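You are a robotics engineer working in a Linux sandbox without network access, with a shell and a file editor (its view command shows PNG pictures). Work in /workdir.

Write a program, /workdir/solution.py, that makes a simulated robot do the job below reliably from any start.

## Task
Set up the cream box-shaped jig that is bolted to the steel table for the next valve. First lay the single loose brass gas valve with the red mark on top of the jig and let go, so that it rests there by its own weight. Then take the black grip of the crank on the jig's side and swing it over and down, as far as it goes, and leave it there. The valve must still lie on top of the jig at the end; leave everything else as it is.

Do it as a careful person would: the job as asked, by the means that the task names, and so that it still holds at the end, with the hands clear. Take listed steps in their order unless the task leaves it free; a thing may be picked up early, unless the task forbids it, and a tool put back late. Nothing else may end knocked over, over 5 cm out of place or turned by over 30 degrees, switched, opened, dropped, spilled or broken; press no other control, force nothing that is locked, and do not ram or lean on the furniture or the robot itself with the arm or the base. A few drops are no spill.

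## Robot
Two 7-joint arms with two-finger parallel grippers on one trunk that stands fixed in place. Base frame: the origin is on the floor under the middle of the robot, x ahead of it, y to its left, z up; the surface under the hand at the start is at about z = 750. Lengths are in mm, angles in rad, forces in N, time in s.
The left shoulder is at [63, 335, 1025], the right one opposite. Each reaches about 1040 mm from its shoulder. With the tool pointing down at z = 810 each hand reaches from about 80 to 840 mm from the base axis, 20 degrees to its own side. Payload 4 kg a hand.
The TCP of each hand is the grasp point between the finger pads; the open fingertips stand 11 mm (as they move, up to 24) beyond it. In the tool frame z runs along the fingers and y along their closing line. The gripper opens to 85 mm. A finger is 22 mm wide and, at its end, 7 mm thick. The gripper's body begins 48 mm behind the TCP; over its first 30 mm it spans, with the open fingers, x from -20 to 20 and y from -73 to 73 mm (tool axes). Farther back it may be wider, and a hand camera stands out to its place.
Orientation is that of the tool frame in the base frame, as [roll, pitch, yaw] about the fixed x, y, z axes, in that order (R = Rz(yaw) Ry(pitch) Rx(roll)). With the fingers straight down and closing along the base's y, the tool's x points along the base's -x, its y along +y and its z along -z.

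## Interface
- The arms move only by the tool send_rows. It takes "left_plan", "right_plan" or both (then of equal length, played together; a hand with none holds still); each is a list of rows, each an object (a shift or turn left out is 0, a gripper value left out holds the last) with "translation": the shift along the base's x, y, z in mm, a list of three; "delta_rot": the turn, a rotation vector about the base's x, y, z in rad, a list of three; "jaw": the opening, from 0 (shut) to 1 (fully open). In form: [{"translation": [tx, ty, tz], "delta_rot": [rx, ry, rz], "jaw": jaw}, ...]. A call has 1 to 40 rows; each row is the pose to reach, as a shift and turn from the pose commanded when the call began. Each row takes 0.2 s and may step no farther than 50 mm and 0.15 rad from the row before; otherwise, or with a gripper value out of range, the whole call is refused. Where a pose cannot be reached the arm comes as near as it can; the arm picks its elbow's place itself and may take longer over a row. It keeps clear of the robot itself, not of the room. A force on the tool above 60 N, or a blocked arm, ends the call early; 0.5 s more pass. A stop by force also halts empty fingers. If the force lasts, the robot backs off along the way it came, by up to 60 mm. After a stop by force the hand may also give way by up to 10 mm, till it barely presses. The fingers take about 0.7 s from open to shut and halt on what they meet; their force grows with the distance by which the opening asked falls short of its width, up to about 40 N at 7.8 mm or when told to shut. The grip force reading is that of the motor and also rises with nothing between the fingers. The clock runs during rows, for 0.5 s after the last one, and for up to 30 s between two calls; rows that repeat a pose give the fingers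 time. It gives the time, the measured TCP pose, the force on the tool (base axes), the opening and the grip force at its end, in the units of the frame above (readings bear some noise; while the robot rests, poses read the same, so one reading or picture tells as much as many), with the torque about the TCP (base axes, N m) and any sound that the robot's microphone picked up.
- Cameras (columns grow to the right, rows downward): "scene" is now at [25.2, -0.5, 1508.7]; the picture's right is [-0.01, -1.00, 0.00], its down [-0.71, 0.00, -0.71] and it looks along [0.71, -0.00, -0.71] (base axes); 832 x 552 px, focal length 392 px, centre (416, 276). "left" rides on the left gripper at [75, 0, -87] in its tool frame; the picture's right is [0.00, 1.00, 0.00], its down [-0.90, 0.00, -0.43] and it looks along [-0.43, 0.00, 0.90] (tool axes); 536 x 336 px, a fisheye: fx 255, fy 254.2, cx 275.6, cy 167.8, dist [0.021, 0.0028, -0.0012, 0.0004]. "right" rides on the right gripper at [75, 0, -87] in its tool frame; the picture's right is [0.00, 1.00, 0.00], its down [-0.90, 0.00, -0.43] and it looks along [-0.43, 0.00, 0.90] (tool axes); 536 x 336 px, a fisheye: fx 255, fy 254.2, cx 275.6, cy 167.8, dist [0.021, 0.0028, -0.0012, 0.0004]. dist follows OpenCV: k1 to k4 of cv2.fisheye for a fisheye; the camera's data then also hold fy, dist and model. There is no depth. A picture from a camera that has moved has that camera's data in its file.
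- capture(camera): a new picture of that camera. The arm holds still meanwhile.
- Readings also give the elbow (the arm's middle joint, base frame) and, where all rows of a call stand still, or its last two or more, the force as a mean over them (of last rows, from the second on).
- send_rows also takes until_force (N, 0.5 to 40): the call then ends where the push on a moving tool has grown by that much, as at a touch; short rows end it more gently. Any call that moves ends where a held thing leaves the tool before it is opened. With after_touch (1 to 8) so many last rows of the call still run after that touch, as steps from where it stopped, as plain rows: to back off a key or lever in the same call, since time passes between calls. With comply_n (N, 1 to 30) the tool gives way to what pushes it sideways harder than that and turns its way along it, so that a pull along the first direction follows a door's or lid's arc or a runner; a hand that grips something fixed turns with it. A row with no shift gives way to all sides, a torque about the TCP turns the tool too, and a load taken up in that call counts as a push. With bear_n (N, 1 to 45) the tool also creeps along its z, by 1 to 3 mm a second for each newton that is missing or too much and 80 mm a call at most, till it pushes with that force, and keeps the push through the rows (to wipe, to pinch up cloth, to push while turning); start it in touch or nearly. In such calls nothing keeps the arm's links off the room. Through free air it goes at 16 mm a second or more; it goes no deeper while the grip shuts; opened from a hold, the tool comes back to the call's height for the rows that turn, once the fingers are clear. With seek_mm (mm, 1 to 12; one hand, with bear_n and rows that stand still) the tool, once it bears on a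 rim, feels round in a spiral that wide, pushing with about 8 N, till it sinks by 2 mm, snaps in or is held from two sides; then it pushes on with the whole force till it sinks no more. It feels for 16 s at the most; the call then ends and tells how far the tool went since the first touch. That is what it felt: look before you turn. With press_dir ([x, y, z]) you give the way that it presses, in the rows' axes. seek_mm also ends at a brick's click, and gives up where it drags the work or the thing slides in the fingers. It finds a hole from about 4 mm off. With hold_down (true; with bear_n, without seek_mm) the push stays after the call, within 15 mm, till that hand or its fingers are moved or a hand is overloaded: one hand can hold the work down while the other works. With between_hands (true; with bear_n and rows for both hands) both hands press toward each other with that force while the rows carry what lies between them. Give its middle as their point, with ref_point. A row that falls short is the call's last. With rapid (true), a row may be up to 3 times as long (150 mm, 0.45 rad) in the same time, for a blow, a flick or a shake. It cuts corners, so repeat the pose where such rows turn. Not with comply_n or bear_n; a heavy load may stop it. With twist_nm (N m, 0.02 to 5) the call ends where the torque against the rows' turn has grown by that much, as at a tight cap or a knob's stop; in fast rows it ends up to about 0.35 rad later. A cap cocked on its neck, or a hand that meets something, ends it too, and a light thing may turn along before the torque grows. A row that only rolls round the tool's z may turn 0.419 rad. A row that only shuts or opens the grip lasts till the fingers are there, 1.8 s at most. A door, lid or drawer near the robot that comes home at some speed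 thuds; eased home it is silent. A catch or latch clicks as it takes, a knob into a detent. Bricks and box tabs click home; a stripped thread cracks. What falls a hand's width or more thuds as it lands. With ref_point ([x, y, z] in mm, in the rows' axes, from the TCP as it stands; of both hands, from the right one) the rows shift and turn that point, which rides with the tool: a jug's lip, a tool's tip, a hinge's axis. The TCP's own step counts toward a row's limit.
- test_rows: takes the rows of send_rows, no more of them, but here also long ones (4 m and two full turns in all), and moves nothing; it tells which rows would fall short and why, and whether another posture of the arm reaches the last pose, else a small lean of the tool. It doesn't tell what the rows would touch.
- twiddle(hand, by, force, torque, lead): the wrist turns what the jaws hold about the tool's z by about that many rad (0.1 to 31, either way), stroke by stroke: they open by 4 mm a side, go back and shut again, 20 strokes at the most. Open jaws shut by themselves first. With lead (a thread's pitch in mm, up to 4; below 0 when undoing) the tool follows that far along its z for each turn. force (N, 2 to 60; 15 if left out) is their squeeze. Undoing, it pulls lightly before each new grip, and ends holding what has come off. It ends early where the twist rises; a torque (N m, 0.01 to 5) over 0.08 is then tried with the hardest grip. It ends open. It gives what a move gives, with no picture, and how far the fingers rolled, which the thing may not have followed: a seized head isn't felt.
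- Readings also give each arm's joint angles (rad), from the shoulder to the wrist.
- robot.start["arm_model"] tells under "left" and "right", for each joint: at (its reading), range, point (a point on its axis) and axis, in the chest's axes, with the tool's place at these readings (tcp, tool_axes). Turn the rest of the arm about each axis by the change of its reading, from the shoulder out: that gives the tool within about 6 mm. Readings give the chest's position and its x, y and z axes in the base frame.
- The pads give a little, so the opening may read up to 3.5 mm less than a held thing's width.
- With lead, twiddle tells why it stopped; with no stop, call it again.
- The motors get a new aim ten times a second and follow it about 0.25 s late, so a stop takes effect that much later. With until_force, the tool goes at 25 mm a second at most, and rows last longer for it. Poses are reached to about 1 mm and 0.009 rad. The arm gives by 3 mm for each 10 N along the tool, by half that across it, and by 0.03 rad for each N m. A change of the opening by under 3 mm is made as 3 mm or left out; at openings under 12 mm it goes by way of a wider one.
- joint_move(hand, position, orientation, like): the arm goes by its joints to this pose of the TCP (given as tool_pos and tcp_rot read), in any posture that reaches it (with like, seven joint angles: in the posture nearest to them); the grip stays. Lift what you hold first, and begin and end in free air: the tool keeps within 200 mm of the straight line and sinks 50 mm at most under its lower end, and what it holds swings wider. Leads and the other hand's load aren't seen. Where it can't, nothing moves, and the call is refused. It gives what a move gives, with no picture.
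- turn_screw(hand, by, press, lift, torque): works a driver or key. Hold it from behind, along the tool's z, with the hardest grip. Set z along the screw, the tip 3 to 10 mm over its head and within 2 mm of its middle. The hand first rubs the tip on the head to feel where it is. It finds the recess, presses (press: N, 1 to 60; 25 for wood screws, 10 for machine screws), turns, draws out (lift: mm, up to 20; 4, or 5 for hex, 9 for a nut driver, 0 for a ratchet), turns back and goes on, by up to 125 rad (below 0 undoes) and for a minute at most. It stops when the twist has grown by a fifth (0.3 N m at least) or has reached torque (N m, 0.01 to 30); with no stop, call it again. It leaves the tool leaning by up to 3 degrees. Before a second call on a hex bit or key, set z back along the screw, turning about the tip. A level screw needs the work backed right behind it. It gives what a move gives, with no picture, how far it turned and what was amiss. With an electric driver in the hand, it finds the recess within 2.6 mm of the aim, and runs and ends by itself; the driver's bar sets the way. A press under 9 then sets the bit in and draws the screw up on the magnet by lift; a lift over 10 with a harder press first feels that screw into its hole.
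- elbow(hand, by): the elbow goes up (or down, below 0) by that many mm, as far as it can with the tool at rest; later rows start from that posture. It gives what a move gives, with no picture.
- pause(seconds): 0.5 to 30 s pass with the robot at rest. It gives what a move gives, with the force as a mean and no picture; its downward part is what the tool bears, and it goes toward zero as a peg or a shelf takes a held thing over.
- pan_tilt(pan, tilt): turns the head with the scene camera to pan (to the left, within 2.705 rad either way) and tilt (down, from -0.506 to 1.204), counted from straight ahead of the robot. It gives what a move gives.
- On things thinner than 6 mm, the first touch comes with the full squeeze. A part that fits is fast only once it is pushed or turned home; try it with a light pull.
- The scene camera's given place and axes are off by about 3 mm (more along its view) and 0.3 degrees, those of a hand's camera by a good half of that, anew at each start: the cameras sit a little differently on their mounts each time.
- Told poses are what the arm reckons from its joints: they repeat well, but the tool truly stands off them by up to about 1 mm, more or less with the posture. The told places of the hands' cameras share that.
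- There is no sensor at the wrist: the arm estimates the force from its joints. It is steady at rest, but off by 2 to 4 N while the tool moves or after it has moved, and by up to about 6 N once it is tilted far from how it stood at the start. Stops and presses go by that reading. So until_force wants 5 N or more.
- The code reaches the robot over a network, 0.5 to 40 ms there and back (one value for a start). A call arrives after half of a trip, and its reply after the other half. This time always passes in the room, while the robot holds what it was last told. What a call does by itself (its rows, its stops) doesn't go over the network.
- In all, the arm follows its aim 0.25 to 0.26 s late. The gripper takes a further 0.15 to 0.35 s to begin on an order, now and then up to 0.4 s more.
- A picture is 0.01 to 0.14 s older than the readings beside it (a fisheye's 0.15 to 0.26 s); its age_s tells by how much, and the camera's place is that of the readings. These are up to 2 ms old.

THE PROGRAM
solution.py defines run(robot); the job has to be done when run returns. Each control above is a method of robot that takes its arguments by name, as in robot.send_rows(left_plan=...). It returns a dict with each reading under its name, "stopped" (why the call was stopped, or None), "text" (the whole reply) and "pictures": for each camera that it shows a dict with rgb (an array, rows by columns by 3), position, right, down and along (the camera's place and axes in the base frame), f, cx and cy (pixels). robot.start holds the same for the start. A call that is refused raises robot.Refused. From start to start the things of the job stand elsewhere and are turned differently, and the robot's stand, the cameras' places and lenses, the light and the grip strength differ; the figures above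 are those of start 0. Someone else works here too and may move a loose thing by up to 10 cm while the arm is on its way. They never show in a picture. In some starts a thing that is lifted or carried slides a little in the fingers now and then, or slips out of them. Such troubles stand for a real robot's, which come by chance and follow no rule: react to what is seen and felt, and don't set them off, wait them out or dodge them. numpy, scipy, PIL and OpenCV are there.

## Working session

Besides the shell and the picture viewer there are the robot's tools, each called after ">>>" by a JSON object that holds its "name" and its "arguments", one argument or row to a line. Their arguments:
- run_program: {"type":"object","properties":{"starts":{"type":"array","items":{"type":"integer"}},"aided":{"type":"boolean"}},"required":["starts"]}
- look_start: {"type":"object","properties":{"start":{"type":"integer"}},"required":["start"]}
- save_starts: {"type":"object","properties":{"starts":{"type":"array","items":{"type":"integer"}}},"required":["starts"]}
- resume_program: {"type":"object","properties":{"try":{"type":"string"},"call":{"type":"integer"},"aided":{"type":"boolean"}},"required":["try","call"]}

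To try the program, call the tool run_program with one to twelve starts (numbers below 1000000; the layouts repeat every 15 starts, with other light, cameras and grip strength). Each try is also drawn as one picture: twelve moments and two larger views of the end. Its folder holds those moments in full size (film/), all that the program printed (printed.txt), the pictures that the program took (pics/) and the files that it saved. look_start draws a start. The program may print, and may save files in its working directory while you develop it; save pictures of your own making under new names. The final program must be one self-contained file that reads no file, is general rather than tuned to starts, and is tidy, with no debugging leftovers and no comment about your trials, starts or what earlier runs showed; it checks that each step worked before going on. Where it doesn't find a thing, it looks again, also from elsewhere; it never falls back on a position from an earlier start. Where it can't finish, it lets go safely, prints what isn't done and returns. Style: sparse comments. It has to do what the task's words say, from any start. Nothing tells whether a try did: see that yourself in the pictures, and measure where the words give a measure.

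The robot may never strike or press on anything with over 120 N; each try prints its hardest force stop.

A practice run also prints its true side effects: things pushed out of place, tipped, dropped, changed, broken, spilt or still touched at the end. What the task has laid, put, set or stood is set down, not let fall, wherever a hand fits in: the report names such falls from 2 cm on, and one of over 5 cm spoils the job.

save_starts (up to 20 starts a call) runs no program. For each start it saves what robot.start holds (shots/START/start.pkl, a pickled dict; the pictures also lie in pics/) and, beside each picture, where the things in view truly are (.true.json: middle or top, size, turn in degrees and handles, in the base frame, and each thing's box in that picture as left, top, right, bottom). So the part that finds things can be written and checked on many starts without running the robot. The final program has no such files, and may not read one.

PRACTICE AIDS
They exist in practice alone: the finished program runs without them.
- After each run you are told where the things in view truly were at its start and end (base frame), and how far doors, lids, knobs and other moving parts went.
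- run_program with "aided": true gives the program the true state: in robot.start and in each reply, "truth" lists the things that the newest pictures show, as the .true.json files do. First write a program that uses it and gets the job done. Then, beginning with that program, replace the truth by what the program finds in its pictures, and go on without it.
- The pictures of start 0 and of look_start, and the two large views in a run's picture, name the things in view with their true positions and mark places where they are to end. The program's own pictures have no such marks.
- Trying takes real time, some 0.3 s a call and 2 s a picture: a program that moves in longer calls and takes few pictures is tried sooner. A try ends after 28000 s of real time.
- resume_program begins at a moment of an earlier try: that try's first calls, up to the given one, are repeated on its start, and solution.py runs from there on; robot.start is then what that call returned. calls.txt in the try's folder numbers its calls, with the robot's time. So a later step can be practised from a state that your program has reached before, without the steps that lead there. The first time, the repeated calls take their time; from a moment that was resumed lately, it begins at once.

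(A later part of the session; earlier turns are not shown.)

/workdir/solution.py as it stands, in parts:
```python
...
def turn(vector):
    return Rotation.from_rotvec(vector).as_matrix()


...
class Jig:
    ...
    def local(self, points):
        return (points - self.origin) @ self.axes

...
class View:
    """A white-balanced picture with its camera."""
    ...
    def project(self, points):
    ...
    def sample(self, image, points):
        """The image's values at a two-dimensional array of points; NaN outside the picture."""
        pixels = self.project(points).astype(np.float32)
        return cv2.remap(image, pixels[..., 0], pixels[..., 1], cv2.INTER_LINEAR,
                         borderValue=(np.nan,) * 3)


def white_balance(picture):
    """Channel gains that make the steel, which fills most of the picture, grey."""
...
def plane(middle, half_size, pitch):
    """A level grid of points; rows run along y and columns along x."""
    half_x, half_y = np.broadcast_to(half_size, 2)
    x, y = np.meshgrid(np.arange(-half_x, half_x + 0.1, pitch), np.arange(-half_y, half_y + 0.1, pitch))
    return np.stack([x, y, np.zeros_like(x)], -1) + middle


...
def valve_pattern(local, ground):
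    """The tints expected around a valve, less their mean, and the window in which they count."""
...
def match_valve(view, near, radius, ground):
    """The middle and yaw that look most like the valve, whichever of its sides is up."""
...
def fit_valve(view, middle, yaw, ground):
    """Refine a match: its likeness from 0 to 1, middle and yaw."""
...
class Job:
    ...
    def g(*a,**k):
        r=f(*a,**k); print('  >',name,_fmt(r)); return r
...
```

>>> {"name": "run_program", "arguments": {
  "starts": [56,76,77,79,80,81,83,84,86,87,88,89],
  "aided": true
}}

```text
start 56: the program ran to its end; ended at 170 s after 88 calls; force stops 0; side effects: none; picture: runs/018_start56/film.png
truly, at the start (base frame, mm): red-dot gas valve middle [393.0, -337.0, 763.0], turned -21.0 degrees; bolted assembly jig middle [706.0, 70.0, 858.0], turned 0.0 degrees; assembly jig crank middle [765.0, -48.0, 912.0], turned to -0.0 degrees (shut 0.0, open 100.0); air screwdriver middle [544.0, -186.0, 766.0], turned 15.0 degrees; table fan blades middle [460.0, 470.0, 1089.0], turned to -0.0 degrees (shut 0.0, open 360.0); table fan middle [460.0, 483.0, 1015.0], turned 0.0 degrees
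truly, at the end (base frame, mm): red-dot gas valve middle [673.0, 62.0, 968.0], turned -147.0 degrees; bolted assembly jig middle [706.0, 70.0, 858.0], turned 0.0 degrees; assembly jig crank middle [865.0, -12.0, 876.0], turned to 100.0 degrees (shut 0.0, open 100.0); table fan blades middle [460.0, 470.0, 1089.0], turned to -0.0 degrees (shut 0.0, open 360.0); table fan middle [460.0, 483.0, 1015.0], turned 0.0 degrees; five-valve manifold middle [614.0, -769.0, 806.0], turned 72.0 degrees
truly, parts that move: assembly jig crank turns from 0 (shut) to 100 (open) degrees: -0 at the start, -0 to 100 on the way, 100 at the end; table fan blades turns from 0 (shut) to 360 (open) degrees: -0 at the start, -0 to -0 on the way, -0 at the end
  > travel False
  > lay_valve False

start 76: the program ran to its end; ended at 135 s after 97 calls; force stops 0; side effects: none; picture: runs/018_start76/film.png
truly, at the start (base frame, mm): red-dot gas valve middle [517.0, -262.0, 763.0], turned -89.0 degrees; bolted assembly jig middle [706.0, 120.0, 858.0], turned 0.0 degrees; assembly jig crank middle [765.0, 2.0, 912.0], turned to -0.0 degrees (shut 0.0, open 100.0); table fan blades middle [460.0, 520.0, 1089.0], turned to -0.0 degrees (shut 0.0, open 360.0); table fan middle [460.0, 533.0, 1015.0], turned 0.0 degrees; air screwdriver middle [544.0, -136.0, 766.0], turned 15.0 degrees
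truly, at the end (base frame, mm): red-dot gas valve middle [452.0, -221.0, 762.0], turned 163.0 degrees; bolted assembly jig middle [706.0, 120.0, 858.0], turned 0.0 degrees; assembly jig crank middle [765.0, 2.0, 912.0], turned to -0.0 degrees (shut 0.0, open 100.0); five-valve manifold middle [614.0, -719.0, 806.0], turned 72.0 degrees; table fan blades middle [460.0, 520.0, 1089.0], turned to -0.0 degrees (shut 0.0, open 360.0)
truly, parts that move: assembly jig crank turns from 0 (shut) to 100 (open) degrees: -0 at the start, -0 to -0 on the way, -0 at the end; table fan blades turns from 0 (shut) to 360 (open) degrees: -0 at the start, -0 to -0 on the way, -0 at the end
  > travel False
  > lay_valve False
  > travel False
  > lay_valve False
  > take_valve None
  > see_valve None
  > see_valve None
  > see_valve None
  > see_valve None
  > see_valve None
  > see_valve None
  > see_valve None
  > see_valve None
  > inspect_top None
  > find_valve None
Stopped: the valve was not found
Not done: the valve does not lie on top of the jig.
Not done: the crank is not swung down to its stop.

start 77: the program ran to its end; ended at 145 s after 74 calls; force stops 0; side effects: none; picture: runs/018_start77/film.png
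truly, at the start (base frame, mm): red-dot gas valve middle [783.0, 15.0, 763.0], turned -10.0 degrees; bolted assembly jig middle [656.0, 270.0, 858.0], turned 0.0 degrees; assembly jig crank middle [715.0, 152.0, 912.0], turned to -0.0 degrees (shut 0.0, open 100.0); air screwdriver middle [494.0, 14.0, 766.0], turned 15.0 degrees
truly, at the end (base frame, mm): red-dot gas valve middle [620.0, 249.0, 968.0], turned 46.0 degrees; bolted assembly jig middle [656.0, 270.0, 858.0], turned 0.0 degrees; assembly jig crank middle [815.0, 188.0, 876.0], turned to 100.0 degrees (shut 0.0, open 100.0); five-valve manifold middle [564.0, -569.0, 806.0], turned 72.0 degrees; five-valve manifold middle [625.0, -615.0, 806.0], turned 73.0 degrees
truly, parts that move: assembly jig crank turns from 0 (shut) to 100 (open) degrees: -0 at the start, -0 to 100 on the way, 100 at the end

start 79: the program ran to its end; ended at 136 s after 70 calls; force stops 0; side effects: none; picture: runs/018_start79/film.png
truly, at the start (base frame, mm): red-dot gas valve middle [752.0, -125.0, 763.0], turned -24.0 degrees; bolted assembly jig middle [706.0, 120.0, 858.0], turned 0.0 degrees; assembly jig crank middle [765.0, 2.0, 912.0], turned to -0.0 degrees (shut 0.0, open 100.0); table fan blades middle [460.0, 520.0, 1089.0], turned to -0.0 degrees (shut 0.0, open 360.0); table fan middle [460.0, 533.0, 1015.0], turned 0.0 degrees; air screwdriver middle [544.0, -136.0, 766.0], turned 15.0 degrees
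truly, at the end (base frame, mm): red-dot gas valve middle [669.0, 99.0, 968.0], turned 35.0 degrees; bolted assembly jig middle [706.0, 120.0, 858.0], turned 0.0 degrees; assembly jig crank middle [865.0, 38.0, 876.0], turned to 100.0 degrees (shut 0.0, open 100.0); five-valve manifold middle [614.0, -719.0, 806.0], turned 72.0 degrees; table fan blades middle [460.0, 520.0, 1089.0], turned to -0.0 degrees (shut 0.0, open 360.0)
truly, parts that move: assembly jig crank turns from 0 (shut) to 100 (open) degrees: -0 at the start, -0 to 100 on the way, 100 at the end; table fan blades turns from 0 (shut) to 360 (open) degrees: -0 at the start, -0 to -0 on the way, -0 at the end

start 80: the program ran to its end; ended at 146 s after 75 calls; force stops 0; side effects: none; picture: runs/018_start80/film.png
truly, at the start (base frame, mm): red-dot gas valve middle [495.0, -225.0, 763.0], turned -83.0 degrees; bolted assembly jig middle [706.0, 170.0, 858.0], turned 0.0 degrees; assembly jig crank middle [765.0, 52.0, 912.0], turned to -0.0 degrees (shut 0.0, open 100.0); table fan blades middle [460.0, 570.0, 1089.0], turned to -0.0 degrees (shut 0.0, open 360.0); air screwdriver middle [544.0, -86.0, 766.0], turned 15.0 degrees; table fan middle [460.0, 583.0, 1015.0], turned 0.0 degrees
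truly, at the end (base frame, mm): red-dot gas valve middle [667.0, 156.0, 968.0], turned -141.0 degrees; bolted assembly jig middle [706.0, 170.0, 858.0], turned 0.0 degrees; assembly jig crank middle [865.0, 88.0, 876.0], turned to 100.0 degrees (shut 0.0, open 100.0); five-valve manifold middle [614.0, -669.0, 806.0], turned 72.0 degrees
truly, parts that move: assembly jig crank turns from 0 (shut) to 100 (open) degrees: -0 at the start, -0 to 100 on the way, 100 at the end; table fan blades turns from 0 (shut) to 360 (open) degrees: -0 at the start, -0 to -0 on the way, -0 at the end

start 81: the program ran to its end; ended at 141 s after 76 calls; force stops 0; side effects: none; picture: runs/018_start81/film.png
truly, at the start (base frame, mm): red-dot gas valve middle [609.0, -312.0, 763.0], turned 180.0 degrees; bolted assembly jig middle [706.0, 70.0, 858.0], turned 0.0 degrees; assembly jig crank middle [765.0, -48.0, 912.0], turned to -0.0 degrees (shut 0.0, open 100.0); table fan blades middle [460.0, 470.0, 1089.0], turned to -0.0 degrees (shut 0.0, open 360.0); air screwdriver middle [544.0, -186.0, 766.0], turned 15.0 degrees; table fan middle [460.0, 483.0, 1015.0], turned 0.0 degrees
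truly, at the end (base frame, mm): red-dot gas valve middle [674.0, 56.0, 968.0], turned -148.0 degrees; bolted assembly jig middle [706.0, 70.0, 858.0], turned 0.0 degrees; assembly jig crank middle [864.0, -12.0, 876.0], turned to 99.9 degrees (shut 0.0, open 100.0); table fan blades middle [460.0, 470.0, 1089.0], turned to -0.0 degrees (shut 0.0, open 360.0); table fan middle [460.0, 483.0, 1015.0], turned 0.0 degrees; five-valve manifold middle [614.0, -769.0, 806.0], turned 72.0 degrees
truly, parts that move: assembly jig crank turns from 0 (shut) to 100 (open) degrees: -0 at the start, -0 to 100 on the way, 99.9 at the end; table fan blades turns from 0 (shut) to 360 (open) degrees: -0 at the start, -0 to -0 on the way, -0 at the end

start 83: the program ran to its end; ended at 135 s after 68 calls; force stops 0; side effects: none; picture: runs/018_start83/film.png
truly, at the start (base frame, mm): red-dot gas valve middle [785.0, -186.0, 763.0], turned 99.0 degrees; bolted assembly jig middle [706.0, 70.0, 858.0], turned 0.0 degrees; assembly jig crank middle [765.0, -48.0, 912.0], turned to -0.0 degrees (shut 0.0, open 100.0); table fan blades middle [460.0, 470.0, 1089.0], turned to -0.0 degrees (shut 0.0, open 360.0); table fan middle [460.0, 483.0, 1015.0], turned 0.0 degrees
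truly, at the end (base frame, mm): red-dot gas valve middle [665.0, 46.0, 968.0], turned 32.0 degrees; bolted assembly jig middle [706.0, 70.0, 858.0], turned 0.0 degrees; assembly jig crank middle [864.0, -12.0, 877.0], turned to 99.8 degrees (shut 0.0, open 100.0); table fan blades middle [460.0, 470.0, 1089.0], turned to -0.0 degrees (shut 0.0, open 360.0); table fan middle [460.0, 483.0, 1015.0], turned 0.0 degrees; five-valve manifold middle [614.0, -769.0, 806.0], turned 72.0 degrees
truly, parts that move: assembly jig crank turns from 0 (shut) to 100 (open) degrees: -0 at the start, -0 to 99.9 on the way, 99.8 at the end; table fan blades turns from 0 (shut) to 360 (open) degrees: -0 at the start, -0 to -0 on the way, -0 at the end

start 84: the program ran to its end; ended at 89 s after 56 calls; force stops 0; side effects: none; picture: runs/018_start84/film.png
truly, at the start (base frame, mm): red-dot gas valve middle [810.0, -128.0, 763.0], turned -168.0 degrees; bolted assembly jig middle [706.0, 120.0, 858.0], turned 0.0 degrees; assembly jig crank middle [765.0, 2.0, 912.0], turned to -0.0 degrees (shut 0.0, open 100.0); table fan blades middle [460.0, 520.0, 1089.0], turned to -0.0 degrees (shut 0.0, open 360.0); table fan middle [460.0, 533.0, 1015.0], turned 0.0 degrees; air screwdriver middle [544.0, -136.0, 766.0], turned 15.0 degrees
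truly, at the end (base frame, mm): red-dot gas valve middle [682.0, 108.0, 967.0], turned -132.0 degrees; bolted assembly jig middle [706.0, 120.0, 858.0], turned 0.0 degrees; assembly jig crank middle [765.0, 2.0, 912.0], turned to -0.0 degrees (shut 0.0, open 100.0); five-valve manifold middle [614.0, -719.0, 806.0], turned 72.0 degrees; table fan blades middle [460.0, 520.0, 1089.0], turned to -0.0 degrees (shut 0.0, open 360.0)
truly, parts that move: assembly jig crank turns from 0 (shut) to 100 (open) degrees: -0 at the start, -0 to -0 on the way, -0 at the end; table fan blades turns from 0 (shut) to 360 (open) degrees: -0 at the start, -0 to -0 on the way, -0 at the end
  > travel False
  > lay_valve False
  > see_valve None
  > inspect_top None
  > see_valve None
  > see_valve None
  > see_valve None
  > see_valve None
  > see_valve None
  > see_valve None
  > see_valve None
  > inspect_top None
  > find_valve None
Stopped: the valve was not found
Not done: the valve does not lie on top of the jig.
Not done: the crank is not swung down to its stop.

start 86: the program ran to its end; ended at 160 s after 86 calls; force stops 0; side effects: none; picture: runs/018_start86/film.png
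truly, at the start (base frame, mm): red-dot gas valve middle [393.0, -337.0, 763.0], turned -21.0 degrees; bolted assembly jig middle [706.0, 70.0, 858.0], turned 0.0 degrees; assembly jig crank middle [765.0, -48.0, 912.0], turned to -0.0 degrees (shut 0.0, open 100.0); table fan blades middle [460.0, 470.0, 1089.0], turned to -0.0 degrees (shut 0.0, open 360.0); table fan middle [460.0, 483.0, 1015.0], turned 0.0 degrees
truly, at the end (base frame, mm): red-dot gas valve middle [667.0, 51.0, 968.0], turned 32.0 degrees; bolted assembly jig middle [706.0, 70.0, 858.0], turned 0.0 degrees; assembly jig crank middle [865.0, -12.0, 876.0], turned to 100.0 degrees (shut 0.0, open 100.0); table fan blades middle [460.0, 470.0, 1089.0], turned to -0.0 degrees (shut 0.0, open 360.0); table fan middle [460.0, 483.0, 1015.0], turned 0.0 degrees; five-valve manifold middle [614.0, -769.0, 806.0], turned 72.0 degrees
truly, parts that move: assembly jig crank turns from 0 (shut) to 100 (open) degrees: -0 at the start, -0 to 100 on the way, 100 at the end; table fan blades turns from 0 (shut) to 360 (open) degrees: -0 at the start, -0 to -0 on the way, -0 at the end
  > take_valve None

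start 87: the program ran to its end; ended at 196 s after 112 calls; force stops 0; side effects: none; picture: runs/018_start87/film.png
truly, at the start (base frame, mm): red-dot gas valve middle [489.0, -197.0, 763.0], turned 157.0 degrees; bolted assembly jig middle [656.0, 270.0, 858.0], turned 0.0 degrees; assembly jig crank middle [715.0, 152.0, 912.0], turned to -0.0 degrees (shut 0.0, open 100.0); air screwdriver middle [494.0, 14.0, 766.0], turned 15.0 degrees; table fan blades middle [410.0, 670.0, 1089.0], turned to -0.0 degrees (shut 0.0, open 360.0); table fan middle [410.0, 683.0, 1015.0], turned 0.0 degrees
truly, at the end (base frame, mm): red-dot gas valve middle [624.0, 249.0, 968.0], turned -134.0 degrees; bolted assembly jig middle [656.0, 270.0, 858.0], turned 0.0 degrees; assembly jig crank middle [815.0, 188.0, 876.0], turned to 100.0 degrees (shut 0.0, open 100.0); five-valve manifold middle [564.0, -569.0, 806.0], turned 72.0 degrees; five-valve manifold middle [625.0, -615.0, 806.0], turned 73.0 degrees
truly, parts that move: assembly jig crank turns from 0 (shut) to 100 (open) degrees: -0 at the start, -0 to 100 on the way, 100 at the end; table fan blades turns from 0 (shut) to 360 (open) degrees: -0 at the start, -0 to -0 on the way, -0 at the end
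  > take_valve None
  > travel False
  > lay_valve False

start 88: the program ran to its end; ended at 127 s after 68 calls; force stops 0; side effects: none; picture: runs/018_start88/film.png
truly, at the start (base frame, mm): red-dot gas valve middle [545.0, -323.0, 763.0], turned -19.0 degrees; bolted assembly jig middle [706.0, 120.0, 858.0], turned 0.0 degrees; assembly jig crank middle [765.0, 2.0, 912.0], turned to -0.0 degrees (shut 0.0, open 100.0); table fan blades middle [460.0, 520.0, 1089.0], turned to -0.0 degrees (shut 0.0, open 360.0); air screwdriver middle [544.0, -136.0, 766.0], turned 15.0 degrees
truly, at the end (base frame, mm): red-dot gas valve middle [671.0, 100.0, 968.0], turned 35.0 degrees; bolted assembly jig middle [706.0, 120.0, 858.0], turned 0.0 degrees; assembly jig crank middle [865.0, 38.0, 876.0], turned to 100.0 degrees (shut 0.0, open 100.0); five-valve manifold middle [614.0, -719.0, 806.0], turned 72.0 degrees; table fan blades middle [460.0, 520.0, 1089.0], turned to -0.0 degrees (shut 0.0, open 360.0)
truly, parts that move: assembly jig crank turns from 0 (shut) to 100 (open) degrees: -0 at the start, -0 to 100 on the way, 100 at the end; table fan blades turns from 0 (shut) to 360 (open) degrees: -0 at the start, -0 to -0 on the way, -0 at the end

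start 89: the program ran to its end; ended at 167 s after 94 calls; force stops 0; side effects: none; picture: runs/018_start89/film.png
truly, at the start (base frame, mm): red-dot gas valve middle [550.0, -159.0, 763.0], turned -153.0 degrees; bolted assembly jig middle [656.0, 270.0, 858.0], turned 0.0 degrees; assembly jig crank middle [715.0, 152.0, 912.0], turned to -0.0 degrees (shut 0.0, open 100.0); air screwdriver middle [494.0, 14.0, 766.0], turned 15.0 degrees
truly, at the end (base frame, mm): red-dot gas valve middle [616.0, 254.0, 968.0], turned -133.0 degrees; bolted assembly jig middle [656.0, 270.0, 858.0], turned 0.0 degrees; assembly jig crank middle [815.0, 188.0, 876.0], turned to 100.0 degrees (shut 0.0, open 100.0); five-valve manifold middle [564.0, -569.0, 806.0], turned 72.0 degrees; five-valve manifold middle [625.0, -615.0, 806.0], turned 73.0 degrees
truly, parts that move: assembly jig crank turns from 0 (shut) to 100 (open) degrees: -0 at the start, -0 to 100 on the way, 100 at the end
  > take_valve None
```

```bash
cd /workdir; for s in 76 84; do echo == $s; tail -n +17 runs/018_start$s/log.txt | sed -E 's/ F \[[^]]*\]//; s/ q \[[^]]*\]//; s/; the commanded.*//' | cut -c1-200 | head -100; done
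```

```text
== 76
15 20.9 send_ 3 [428.4, -322.6, 829.3] w 44.4 0.1  V[425.0, -282.0, 763.0] -84.0 t0 C-0.0
  > travel True
17 capture right  V[425.0, -282.0, 763.0] -84.0 t0 C-0.0
  > see_valve ([ 423.45 -284.2   763.  ], -1.470)
  > plan_grasp ([ 424.29 -292.55  777.53    0.52    0.05   -1.47], 0.524, 44.000)
  > crowded False
18 23.0 send_ 2 [426.9, -314.3, 816.6] w 44.4 0.1  V[425.0, -282.0, 763.0] -84.0 t0 C-0.0
19 25.6 send_ 10 [424.1, -292.2, 776.8] w 44.4 0.0  V[425.0, -282.0, 763.0] -84.0 t0 C-0.0
20 27.2 send_ 1 [424.2, -292.5, 777.3] w 24.0 34.6  V[423.0, -283.0, 763.0] -84.0 t0 C-0.0
22 30.3 send_ 8 [427.1, -322.2, 829.5] w 24.0 35.0  V[426.0, -312.0, 815.0] -84.0 t0 C-0.0
  > take_valve 0.524
24 32.8 send_ 37 [426.6, -322.4, 937.7] w 0.0 28.8  V[524.0, -316.0, 763.0] -74.0 t91 C-0.0 heard: thud stopped in row 10 (right hand): the held thing left the tool
  > travel False
  > lay_valve False
25 35.7 send_ 12 [356.3, -624.2, 1105.6] w 0.0 27.9  V[524.0, -317.0, 762.0] -75.0 t90 C-0.0
27 capture scene  V[524.0, -317.0, 762.0] -75.0 t90 C-0.0
29 40.4 send_ 11 [499.9, -319.0, 902.8] w 85.2 0.0  V[524.0, -317.0, 762.0] -75.0 t90 C-0.0
  > travel True
31 capture right  V[524.0, -317.0, 762.0] -75.0 t90 C-0.0
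  > see_valve ([ 524.76 -319.44  763.  ], -1.299)
  > find_valve ([ 524.76 -319.44  763.  ], -1.299)
  > plan_grasp ([ 522.51 -311.36  777.53   -0.5    -0.14   -4.44], 0.524, 44.000)
33 46.5 send_ 17 [514.5, -282.4, 829.5] w 44.4 0.1  V[524.0, -317.0, 762.0] -75.0 t90 C-0.0
  > travel True
35 capture right  V[524.0, -317.0, 762.0] -75.0 t90 C-0.0
  > see_valve ([ 525.24 -320.75  763.  ], -1.296)
  > plan_grasp ([ 522.97 -312.67  777.53   -0.5    -0.14   -4.44], 0.524, 44.000)
  > crowded False
36 48.8 send_ 2 [517.1, -291.4, 816.3] w 44.4 0.1  V[524.0, -317.0, 762.0] -75.0 t90 C-0.0
37 51.3 send_ 10 [523.1, -312.9, 777.8] w 44.4 0.0  V[524.0, -317.0, 762.0] -75.0 t90 C-0.0
38 52.6 send_ 1 [522.9, -312.9, 777.7] w 25.9 34.7  V[524.0, -316.0, 762.0] -74.0 t90 C-0.0
40 55.7 send_ 8 [514.7, -283.4, 830.1] w 25.9 34.7  V[516.0, -287.0, 815.0] -74.0 t90 C-0.0
  > take_valve 0.524
42 58.2 send_ 31 [514.9, -283.9, 912.5] w 0.0 25.4  V[453.0, -224.0, 764.0] 158.0 t90 C-0.0 heard: thud stopped in row 10 (right hand): the held thing left the tool
  > travel False
  > lay_valve False
43 62.0 send_ 15 [356.5, -624.6, 1105.1] w 0.0 25.5  V[458.0, -226.0, 762.0] 159.0 t90 C-0.0
45 capture scene  V[458.0, -226.0, 762.0] 159.0 t90 C-0.0
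47 67.0 send_ 13 [423.1, -219.0, 903.1] w 85.2 0.0  V[458.0, -226.0, 762.0] 159.0 t90 C-0.0
  > travel True
49 capture right  V[458.0, -226.0, 762.0] 159.0 t90 C-0.0
  > see_valve ([ 452.98 -223.6   763.  ], 2.766)
  > find_valve ([ 452.98 -223.6   763.  ], 2.766)
  > plan_grasp ([ 445.18 -220.52  777.53   -0.19   -0.49   -3.52], 0.524, 44.000)
51 71.5 send_ 11 [417.6, -210.0, 830.1] w 43.9 0.0  V[458.0, -226.0, 762.0] 159.0 t90 C-0.0
  > travel True
53 capture right  V[458.0, -226.0, 762.0] 159.0 t90 C-0.0
  > see_valve ([ 455.49 -224.35  763.  ], 2.752)
  > plan_grasp ([ 447.73 -221.17  777.53   -0.2    -0.48   -3.53], 0.524, 44.000)
  > crowded False
54 74.8 send_ 3 [426.5, -211.9, 817.0] w 43.9 0.1  V[458.0, -226.0, 762.0] 159.0 t90 C-0.0
55 77.3 send_ 10 [447.6, -220.9, 776.9] w 43.9 0.1  V[458.0, -226.0, 762.0] 159.0 t90 C-0.0
56 78.6 send_ 1 [447.4, -220.9, 777.8] w 25.9 34.5  V[459.0, -225.0, 762.0] 158.0 t90 C-0.0
58 81.5 send_ 8 [424.3, -211.2, 823.0] w 0.0 27.8  V[452.0, -221.0, 762.0] 163.0 t90 C-0.0 stopped in row 8 (right hand): the held thing left the tool
59 83.0 send_ 1 [424.3, -210.9, 823.1] w 44.4 0.0  V[452.0, -221.0, 762.0] 163.0 t90 C-0.0
61 84.8 send_ 1 [420.2, -210.2, 829.5] w 44.4 0.0  V[452.0, -221.0, 762.0] 163.0 t90 C-0.0
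  > take_valve None
62 90.3 send_ 17 [356.2, -624.4, 1105.2] w 44.4 0.2  V[452.0, -221.0, 762.0] 163.0 t90 C-0.0
64 capture scene  V[452.0, -221.0, 762.0] 163.0 t90 C-0.0
66 95.3 send_ 13 [416.4, -214.5, 903.0] w 85.2 0.1  V[452.0, -221.0, 762.0] 163.0 t90 C-0.0
  > travel True
68 capture right  V[452.0, -221.0, 762.0] 163.0 t90 C-0.0
  > see_valve None
70 99.2 send_ 6 [450.3, -396.8, 902.9] w 85.2 0.0  V[452.0, -221.0, 762.0] 163.0 t90 C-0.0
  > travel True
72 capture right  V[452.0, -221.0, 762.0] 163.0 t90 C-0.0
  > see_valve None
74 103.2 send_ 6 [451.0, -188.3, 902.5] w 85.2 0.1  V[452.0, -221.0, 762.0] 163.0 t90 C-0.0
  > travel True
76 capture right  V[452.0, -221.0, 762.0] 163.0 t90 C-0.0
  > see_valve None
78 106.7 send_ 8 [455.2, 26.1, 902.9] w 85.2 0.1  V[452.0, -221.0, 762.0] 163.0 t90 C-0.0
  > travel True
80 capture right  V[452.0, -221.0, 762.0] 163.0 t90 C-0.0
  > see_valve None
82 112.2 send_ 14 [700.1, -397.2, 903.9] w 85.2 0.1  V[452.0, -221.0, 762.0] 163.0 t90 C-0.0
  > travel True
84 capture right  V[452.0, -221.0, 762.0] 163.0 t90 C-0.0
  > see_valve None
86 116.1 send_ 6 [700.6, -185.3, 902.7] w 85.2 0.1  V[452.0, -221.0, 762.0] 163.0 t90 C-0.0
  > travel True
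88 capture right  V[452.0, -221.0, 762.0] 163.0 t90 C-0.0
  > see_valve None
90 121.8 send_ 18 [710.5, -129.8, 942.5] w 85.2 0.1  V[452.0, -221.0, 762.0] 163.0 t90 C-0.0
  > travel True
92 capture right  V[452.0, -221.0, 762.0] 163.0 t90 C-0.0
  > see_valve None
94 128.3 send_ 23 [640.1, 16.4, 1084.7] w 85.2 0.1  V[452.0, -221.0, 762.0] 163.0 t90 C-0.0
  > travel True
96 capture right  V[452.0, -221.0, 762.0] 163.0 t90 C-0.0
  > fit_jig Jig(703.9,115.0,19.47,c0.0)
  > find_crank -0.022
  > see_valve None
  > inspect_top None
  > find_valve None
Stopped: the valve was not found
97 135.2 send_ 24 [356.4, -624.2, 1104.5] w 85.2 0.1  V[452.0, -221.0, 762.0] 163.0 t90 C-0.0
Not done: the valve does not lie on top of the jig.
Not done: the crank is not swung down to its stop.
== 84
  > crowded False
14 21.7 send_ 3 [768.3, -138.3, 807.8] w 43.9 0.0  V[810.0, -128.0, 763.0] -168.0 t0 C-0.0
15 24.2 send_ 10 [799.3, -131.6, 775.7] w 43.9 0.1  V[810.0, -128.0, 763.0] -168.0 t0 C-0.0
16 26.1 send_ 1 [799.3, -131.5, 776.1] w 24.1 20.8  V[810.0, -129.0, 763.0] -167.0 t0 C-0.0
18 29.2 send_ 8 [757.4, -139.6, 818.6] w 24.1 21.1  V[768.0, -138.0, 806.0] -167.0 t0 C-0.0
  > take_valve 0.785
20 35.9 send_ 30 [655.6, 99.8, 1022.9] w 0.0 14.7  V[682.0, 108.0, 967.0] -132.0 t90 C-0.0 stopped in row 30 (right hand): the held thing left the tool
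  > travel False
  > lay_valve False
21 41.8 send_ 27 [358.1, -625.6, 1105.0] w 0.0 15.4  V[682.0, 108.0, 967.0] -132.0 t90 C-0.0
23 capture scene  V[682.0, 108.0, 967.0] -132.0 t90 C-0.0
25 47.5 send_ 20 [630.9, 14.8, 1084.3] w 84.7 0.0  V[682.0, 108.0, 967.0] -132.0 t90 C-0.0
  > travel True
27 capture right  V[682.0, 108.0, 967.0] -132.0 t90 C-0.0
  > fit_jig Jig(703.9,113.6,20.05,c0.0)
  > find_crank -0.013
  > see_valve None
  > inspect_top None
29 52.6 send_ 14 [450.1, -397.3, 902.3] w 84.7 0.1  V[682.0, 108.0, 967.0] -132.0 t90 C-0.0
  > travel True
31 capture right  V[682.0, 108.0, 967.0] -132.0 t90 C-0.0
  > see_valve None
33 55.9 send_ 6 [450.6, -186.1, 902.2] w 84.7 0.0  V[682.0, 108.0, 967.0] -132.0 t90 C-0.0
  > travel True
35 capture right  V[682.0, 108.0, 967.0] -132.0 t90 C-0.0
  > see_valve None
37 60.3 send_ 8 [455.6, 26.5, 902.8] w 84.7 0.1  V[682.0, 108.0, 967.0] -132.0 t90 C-0.0
  > travel True
39 capture right  V[682.0, 108.0, 967.0] -132.0 t90 C-0.0
  > see_valve None
41 65.1 send_ 14 [700.2, -400.0, 902.0] w 84.7 0.0  V[682.0, 108.0, 967.0] -132.0 t90 C-0.0
  > travel True
43 capture right  V[682.0, 108.0, 967.0] -132.0 t90 C-0.0
  > see_valve None
45 68.5 send_ 6 [701.0, -184.9, 902.5] w 84.7 0.1  V[682.0, 108.0, 967.0] -132.0 t90 C-0.0
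  > travel True
47 capture right  V[682.0, 108.0, 967.0] -132.0 t90 C-0.0
  > see_valve None
49 74.8 send_ 21 [710.9, -129.7, 942.4] w 84.7 0.1  V[682.0, 108.0, 967.0] -132.0 t90 C-0.0
  > travel True
51 capture right  V[682.0, 108.0, 967.0] -132.0 t90 C-0.0
  > see_valve None
53 81.5 send_ 24 [635.8, 8.5, 1084.4] w 84.7 0.0  V[682.0, 108.0, 967.0] -132.0 t90 C-0.0
  > travel True
55 capture right  V[682.0, 108.0, 967.0] -132.0 t90 C-0.0
  > fit_jig Jig(703.8,113.8,19.81,c-0.8)
  > find_crank -0.009
  > see_valve None
  > inspect_top None
  > find_valve None
Stopped: the valve was not found
56 89.3 send_ 24 [359.7, -625.6, 1104.4] w 84.7 0.1  V[682.0, 108.0, 967.0] -132.0 t90 C-0.0
Not done: the valve does not lie on top of the jig.
Not done: the crank is not swung down to its stop.
```

```bash
cd /workdir; cat > /tmp/show.py <<'X'
import sys, pickle, numpy as np, cv2
sys.path.insert(0,'/workdir')
import solution as S
def load(run, n):
    d=pickle.load(open(f'/workdir/runs/{run}/cap{n:03d}.pkl','rb')); return d
def gain_for(run,cam):
    st=int(run.split('start')[1])
    import glob, json
    from PIL import Image
    fs=sorted(glob.glob(f'/workdir/runs/{run}/pics/000_{cam}.png'))
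    if fs: return S.white_balance({'rgb':np.array(Image.open(fs[0]).convert('RGB'))})
    return None
if __name__=='__main__':
    tiles=[]
    for run,n in [('018_start76',49),('018_start76',68),('018_start76',76),('018_start84',27),('018_start84',55)]:
        d=load(run,n); g=gain_for(run,d['cam']); 
        if g is None: g=S.white_balance(d['pic'])
        v=S.View(d['pic'],g); t=d['truth']['red-dot gas valve']; c=np.array(t['centre'],float); yaw=np.radians(t['yaw'])
        loc=S.plane([0,0,0],(80,60),0.5); pts=c+loc@S.turn(S.UP*yaw).T
        rgb=np.nan_to_num(v.sample(v.rgb,pts)); tint=np.nan_to_num(v.sample(v.tint,pts))
        around=v.sample(v.tint,S.plane(c,70,5)); ground=float(np.nanmedian(around))
        print(run,n,g.round(3),'ground',round(ground,3),'at truth',S.fit_valve(v,c,yaw,ground),'search',S.fit_valve(v,*S.match_valve(v,c,160,ground),ground))
        full=cv2.resize(d['pic']['rgb'],(385,241))
        tiles.append(np.hstack([full,np.clip(rgb,0,255).astype(np.uint8),np.repeat(np.clip((tint+0.03)*750,0,255)[...,None],3,2).astype(np.uint8)]))
    cv2.imwrite('/tmp/fail.png',np.vstack(tiles)[...,::-1])
X
ls runs/018_start76/pics | head -5; python3 /tmp/show.py
```

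```text
000_left.json
000_left.png
000_right.json
000_right.png
000_scene.json
018_start76 49 [1.016 0.994 0.993] ground -0.001 at truth (np.float64(0.7608107328414917), array([ 452.80831241, -223.67526035,  762.        ]), np.float64(2.764024770501238)) search (np.float64(0.7607188820838928), array([ 452.78397517, -223.71065494,  762.        ]), np.float64(2.765252464022984))
018_start76 68 [1.016 0.994 0.993] ground -0.001 at truth (np.float64(0.6033751964569092), array([ 444.71807041, -218.08911819,  762.        ]), np.float64(2.816021743461576)) search (np.float64(0.6033119559288025), array([ 444.79150318, -218.08421436,  762.        ]), np.float64(2.814925043332617))
018_start76 76 [1.016 0.994 0.993] ground 0.002 at truth (np.float64(0.5996805429458618), array([ 445.351476  , -217.19993559,  762.        ]), np.float64(2.8255952437202287)) search (np.float64(0.5997662544250488), array([ 445.32472493, -217.23433297,  762.        ]), np.float64(2.827933062520626))
018_start84 27 [1.046 0.99  0.964] ground 0.186 at truth (np.float64(0.7019369006156921), array([682.86777399, 109.16216868, 967.        ]), np.float64(-2.065878126645317)) search (np.float64(0.7019515037536621), array([682.79356182, 109.29480287, 967.        ]), np.float64(-2.068562141664871))
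018_start84 55 [1.046 0.99  0.964] ground 0.186 at truth (np.float64(0.681340217590332), array([682.40929051, 109.91458315, 967.        ]), np.float64(-2.0680933902701564)) search (np.float64(0.6815243363380432), array([682.21519176, 109.91304135, 967.        ]), np.float64(-2.088022667482919))
```

View /tmp/fail.png

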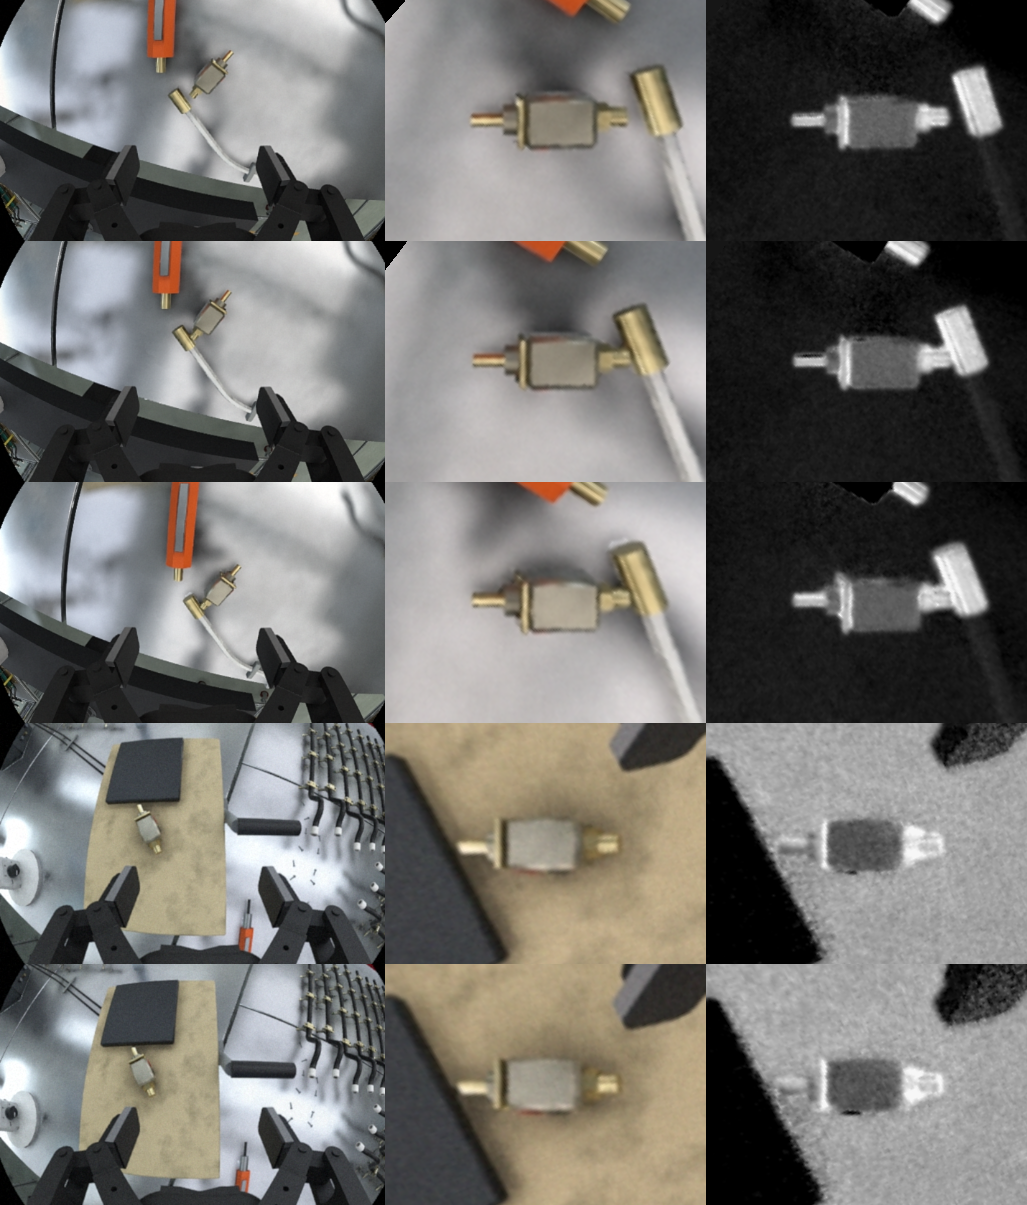

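```bash
cd /workdir; nproc; cat > /tmp/ds.py <<'X'
import sys, pickle, glob, numpy as np, os
sys.path.insert(0,'/workdir'); sys.path.insert(0,'/tmp')
import solution as S
from PIL import Image
items=[]
for f in sorted(glob.glob('/workdir/runs/*/cap*.pkl')):
    d=pickle.load(open(f,'rb'))
    if d['cam']!='right': continue
    run=os.path.dirname(f)
    p=run+'/pics/000_right.png'
    if not os.path.exists(p): continue
    t=d['truth'].get('red-dot gas valve')
    if not t: continue
    g=S.white_balance({'rgb':np.array(Image.open(p).convert('RGB'))})
    v=S.View(d['pic'],g); c=np.array(t['centre'],float)
    px=v.project(c); dist=np.linalg.norm(c-v.position)
    above=v.position[2]>1080
    z=968. if above else 763.
    along=v.axes[:,2]; look=v.position+along*(z-v.position[2])/along[2]
    vis=bool(30<px[0]<506 and 20<px[1]<300 and dist<420 and abs(c[2]-z)<20)
    items.append(dict(f=f,gain=g,c=c,yaw=np.radians(t['yaw']),tilt=t.get('tilt',0) or 0,vis=vis,look=look,z=z,dist=dist))
pickle.dump(items,open('/tmp/items.pkl','wb'))
import collections
print(len(items),collections.Counter((i['vis'],i['z'],int(round(i['tilt']/45)*45),i['dist']<200) for i in items))
X
python3 /tmp/ds.py
```

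```text
2
483 Counter({(True, 763.0, 0, np.True_): 150, (True, 763.0, 0, np.False_): 135, (True, 968.0, 0, np.False_): 94, (False, 763.0, 0, np.False_): 22, (True, 763.0, 90, np.True_): 15, (True, 763.0, 90, np.False_): 14, (False, 968.0, 0, np.True_): 11, (True, 968.0, 90, np.False_): 10, (False, 763.0, 90, np.False_): 9, (True, 763.0, 180, np.False_): 5, (True, 763.0, 180, np.True_): 5, (True, 968.0, 0, np.True_): 5, (True, 968.0, 180, np.False_): 4, (False, 968.0, 90, np.True_): 2, (False, 968.0, 90, np.False_): 2})
```

```bash
cd /workdir; cat > /tmp/exp.py <<'X'
import sys, pickle, numpy as np, cv2, time
sys.path.insert(0,'/workdir')
import solution as S
from multiprocessing import Pool
cv2.setNumThreads(1)
items=pickle.load(open('/tmp/items.pkl','rb'))
orig=S.valve_pattern
def make(margin, endmargin=None, soft=False):
    def vp(local, ground):
        x,y=local[...,0],np.abs(local[...,1])
        pattern=np.full(x.shape,ground); inside=np.full(x.shape,-99.)
        for a,b,h,t in S.VALVE_PARTS:
            depth=np.minimum(np.minimum(x-a,b-x),h-y)
            pattern+=(t-ground)*np.clip(depth/2+0.5,0,1); inside=np.maximum(inside,depth)
        w=inside>-margin
        if endmargin is not None: w&=(x>-44-endmargin)&(x<36+endmargin)
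        pattern=(pattern-pattern[w].mean())*w
        return (pattern/np.linalg.norm(pattern)).astype(np.float32), w.astype(np.float32)
    return vp
VAR={'A':orig,'B8':make(8),'B8e0':make(8,0),'B6e-2':make(6,-2),'B10e-3':make(10,-3)}
def cands(view,near,radius,ground,avoid):
    grid,patch=S.plane(near,radius+56,2.0),S.plane([0,0,0],56,2.0)
    tint=np.nan_to_num(view.sample(view.tint,grid),nan=ground)
    inner=(slice(len(patch)//2,-(len(patch)//2)),)*2
    far=np.linalg.norm(grid[inner][...,:2]-avoid[:2],axis=-1)>50
    best=(-9,)
    for yaw in np.radians(range(0,360,8)):
        p,w=S.valve_pattern(patch@S.turn(S.UP*yaw),ground)
        tot,sq=(cv2.filter2D(tint**k,-1,w) for k in(1,2))
        sp=np.maximum(sq-tot**2/w.sum(),0)+w.sum()*S.TINT_NOISE**2
        sc=np.where(far,(cv2.filter2D(tint,-1,p)/np.sqrt(sp))[inner],-1)
        if sc.max()>best[0]: best=(sc.max(),grid[inner][np.unravel_index(sc.argmax(),sc.shape)],yaw)
    return best[1:]
def work(it):
    d=pickle.load(open(it['f'],'rb')); v=S.View(d['pic'],it['gain']); out={}
    near=it['c'] if it['vis'] else it['look']; near=np.r_[near[:2],it['z']]
    a=v.sample(v.tint,S.plane(near,70,5)); g=float(np.nanmedian(a)) if np.isfinite(a).any() else 0.
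    for k,f in VAR.items():
        S.valve_pattern=f
        pos=S.fit_valve(v,*S.match_valve(v,near,14,g),g) if it['vis'] else None
        neg=S.fit_valve(v,*cands(v,near,170,g,it['c']),g)
        out[k]=(pos,neg)
    return out
if __name__=='__main__':
    sel=[i for n,i in enumerate(items) if i['tilt']>20 or not i['vis'] or n%3==0]
    t=time.time()
    with Pool(2) as p: res=p.map(work,sel,4)
    pickle.dump((sel,res),open('/tmp/res.pkl','wb')); print(len(sel),time.time()-t)
    for k in VAR:
        for z in (763,968):
            P=np.array([r[k][0][0] for i,r in zip(sel,res) if i['vis'] and i['z']==z and i['tilt']>45]); P0=np.array([r[k][0][0] for i,r in zip(sel,res) if i['vis'] and i['z']==z and i['tilt']<=45])
            N=np.array([r[k][1][0] for i,r in zip(sel,res) if i['z']==z and np.linalg.norm(r[k][1][1][:2]-i['c'][:2])>40])
            print(k,z,'tumbled',np.sort(P)[:5].round(2),np.median(P).round(2),'upright',np.sort(P0)[:4].round(2),np.median(P0).round(2),'neg',np.sort(N)[::-1][:6].round(2),np.median(N).round(2))
X
python3 /tmp/exp.py 2>&1 | grep -v Warn
```

```text
222 247.0634627342224
A 763 tumbled [0.28 0.48 0.6  0.6  0.75] 0.89 upright [0.55 0.62 0.68 0.68] 0.84 neg [0.65 0.65 0.65 0.64 0.63 0.63] 0.52
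A 968 tumbled [0.68 0.7  0.74 0.75 0.75] 0.79 upright [0.55 0.73 0.73 0.73] 0.81 neg [0.59 0.59 0.59 0.59 0.59 0.58] 0.57
B8 763 tumbled [0.27 0.46 0.63 0.63 0.78] 0.88 upright [0.52 0.58 0.65 0.66] 0.84 neg [0.63 0.62 0.62 0.62 0.61 0.61] 0.51
B8 968 tumbled [0.73 0.75 0.75 0.75 0.76] 0.79 upright [0.59 0.76 0.76 0.77] 0.82 neg [0.65 0.64 0.64 0.64 0.64 0.64] 0.62
B8e0 763 tumbled [0.31 0.54 0.79 0.8  0.84] 0.88 upright [0.51 0.61 0.65 0.66] 0.84 neg [0.69 0.68 0.66 0.66 0.65 0.65] 0.57
B8e0 968 tumbled [0.74 0.74 0.77 0.77 0.78] 0.82 upright [0.57 0.75 0.76 0.77] 0.82 neg [0.63 0.63 0.63 0.63 0.63 0.63] 0.61
B6e-2 763 tumbled [0.35 0.54 0.82 0.82 0.83] 0.88 upright [0.48 0.57 0.63 0.64] 0.83 neg [0.66 0.65 0.64 0.63 0.63 0.62] 0.56
B6e-2 968 tumbled [0.73 0.73 0.76 0.77 0.77] 0.82 upright [0.59 0.74 0.76 0.77] 0.82 neg [0.66 0.66 0.66 0.66 0.65 0.65] 0.63
B10e-3 763 tumbled [0.28 0.56 0.82 0.83 0.86] 0.9 upright [0.54 0.63 0.64 0.67] 0.85 neg [0.71 0.69 0.68 0.67 0.66 0.66] 0.56
B10e-3 968 tumbled [0.75 0.75 0.76 0.78 0.78] 0.82 upright [0.55 0.76 0.77 0.78] 0.82 neg [0.59 0.59 0.58 0.58 0.58 0.58] 0.56
```

```bash
cd /workdir; cat > /tmp/vis.py <<'X'
import sys, pickle, numpy as np, cv2
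sys.path.insert(0,'/workdir')
import solution as S
sel,res=pickle.load(open('/tmp/res.pkl','rb')); k=sys.argv[1]
def tile(it,fit,txt):
    d=pickle.load(open(it['f'],'rb')); v=S.View(d['pic'],it['gain'])
    pts=fit[1]+S.plane([0,0,0],(62,36),0.8)@S.turn(S.UP*fit[2]).T
    rgb=np.clip(np.nan_to_num(v.sample(v.rgb,pts)),0,255); t=np.repeat(np.clip((np.nan_to_num(v.sample(v.tint,pts))+.03)*750,0,255)[...,None],3,2)
    im=np.vstack([rgb,t]).astype(np.uint8).copy(); cv2.putText(im,txt,(1,9),0,0.33,(255,0,255),1); return im
P=sorted([(r[k][0][0],n) for n,(i,r) in enumerate(zip(sel,res)) if i['vis']])[:14]
def negs(z,c): 
    N=sorted([(-r[k][1][0],n) for n,(i,r) in enumerate(zip(sel,res)) if i['z']==z and np.linalg.norm(r[k][1][1][:2]-i['c'][:2])>40])
    return N[:c*3:3]
N=negs(763,17)+negs(968,4)
name=lambda i:i['f'].split('/')[-2].replace('start','')+'/'+i['f'][-7:-4]
T=[tile(sel[n],res[n][k][0],f"{s:.2f} {name(sel[n])} t{sel[n]['tilt']}") for s,n in P]+[tile(sel[n],res[n][k][1],f"N{-s:.2f} {name(sel[n])}") for s,n in N]
cv2.imwrite('/tmp/tiles.png',np.vstack([np.hstack(T[i:i+7]) for i in range(0,35,7)])[...,::-1])
X
python3 /tmp/vis.py B10e-3
```

```text
(no output)
```

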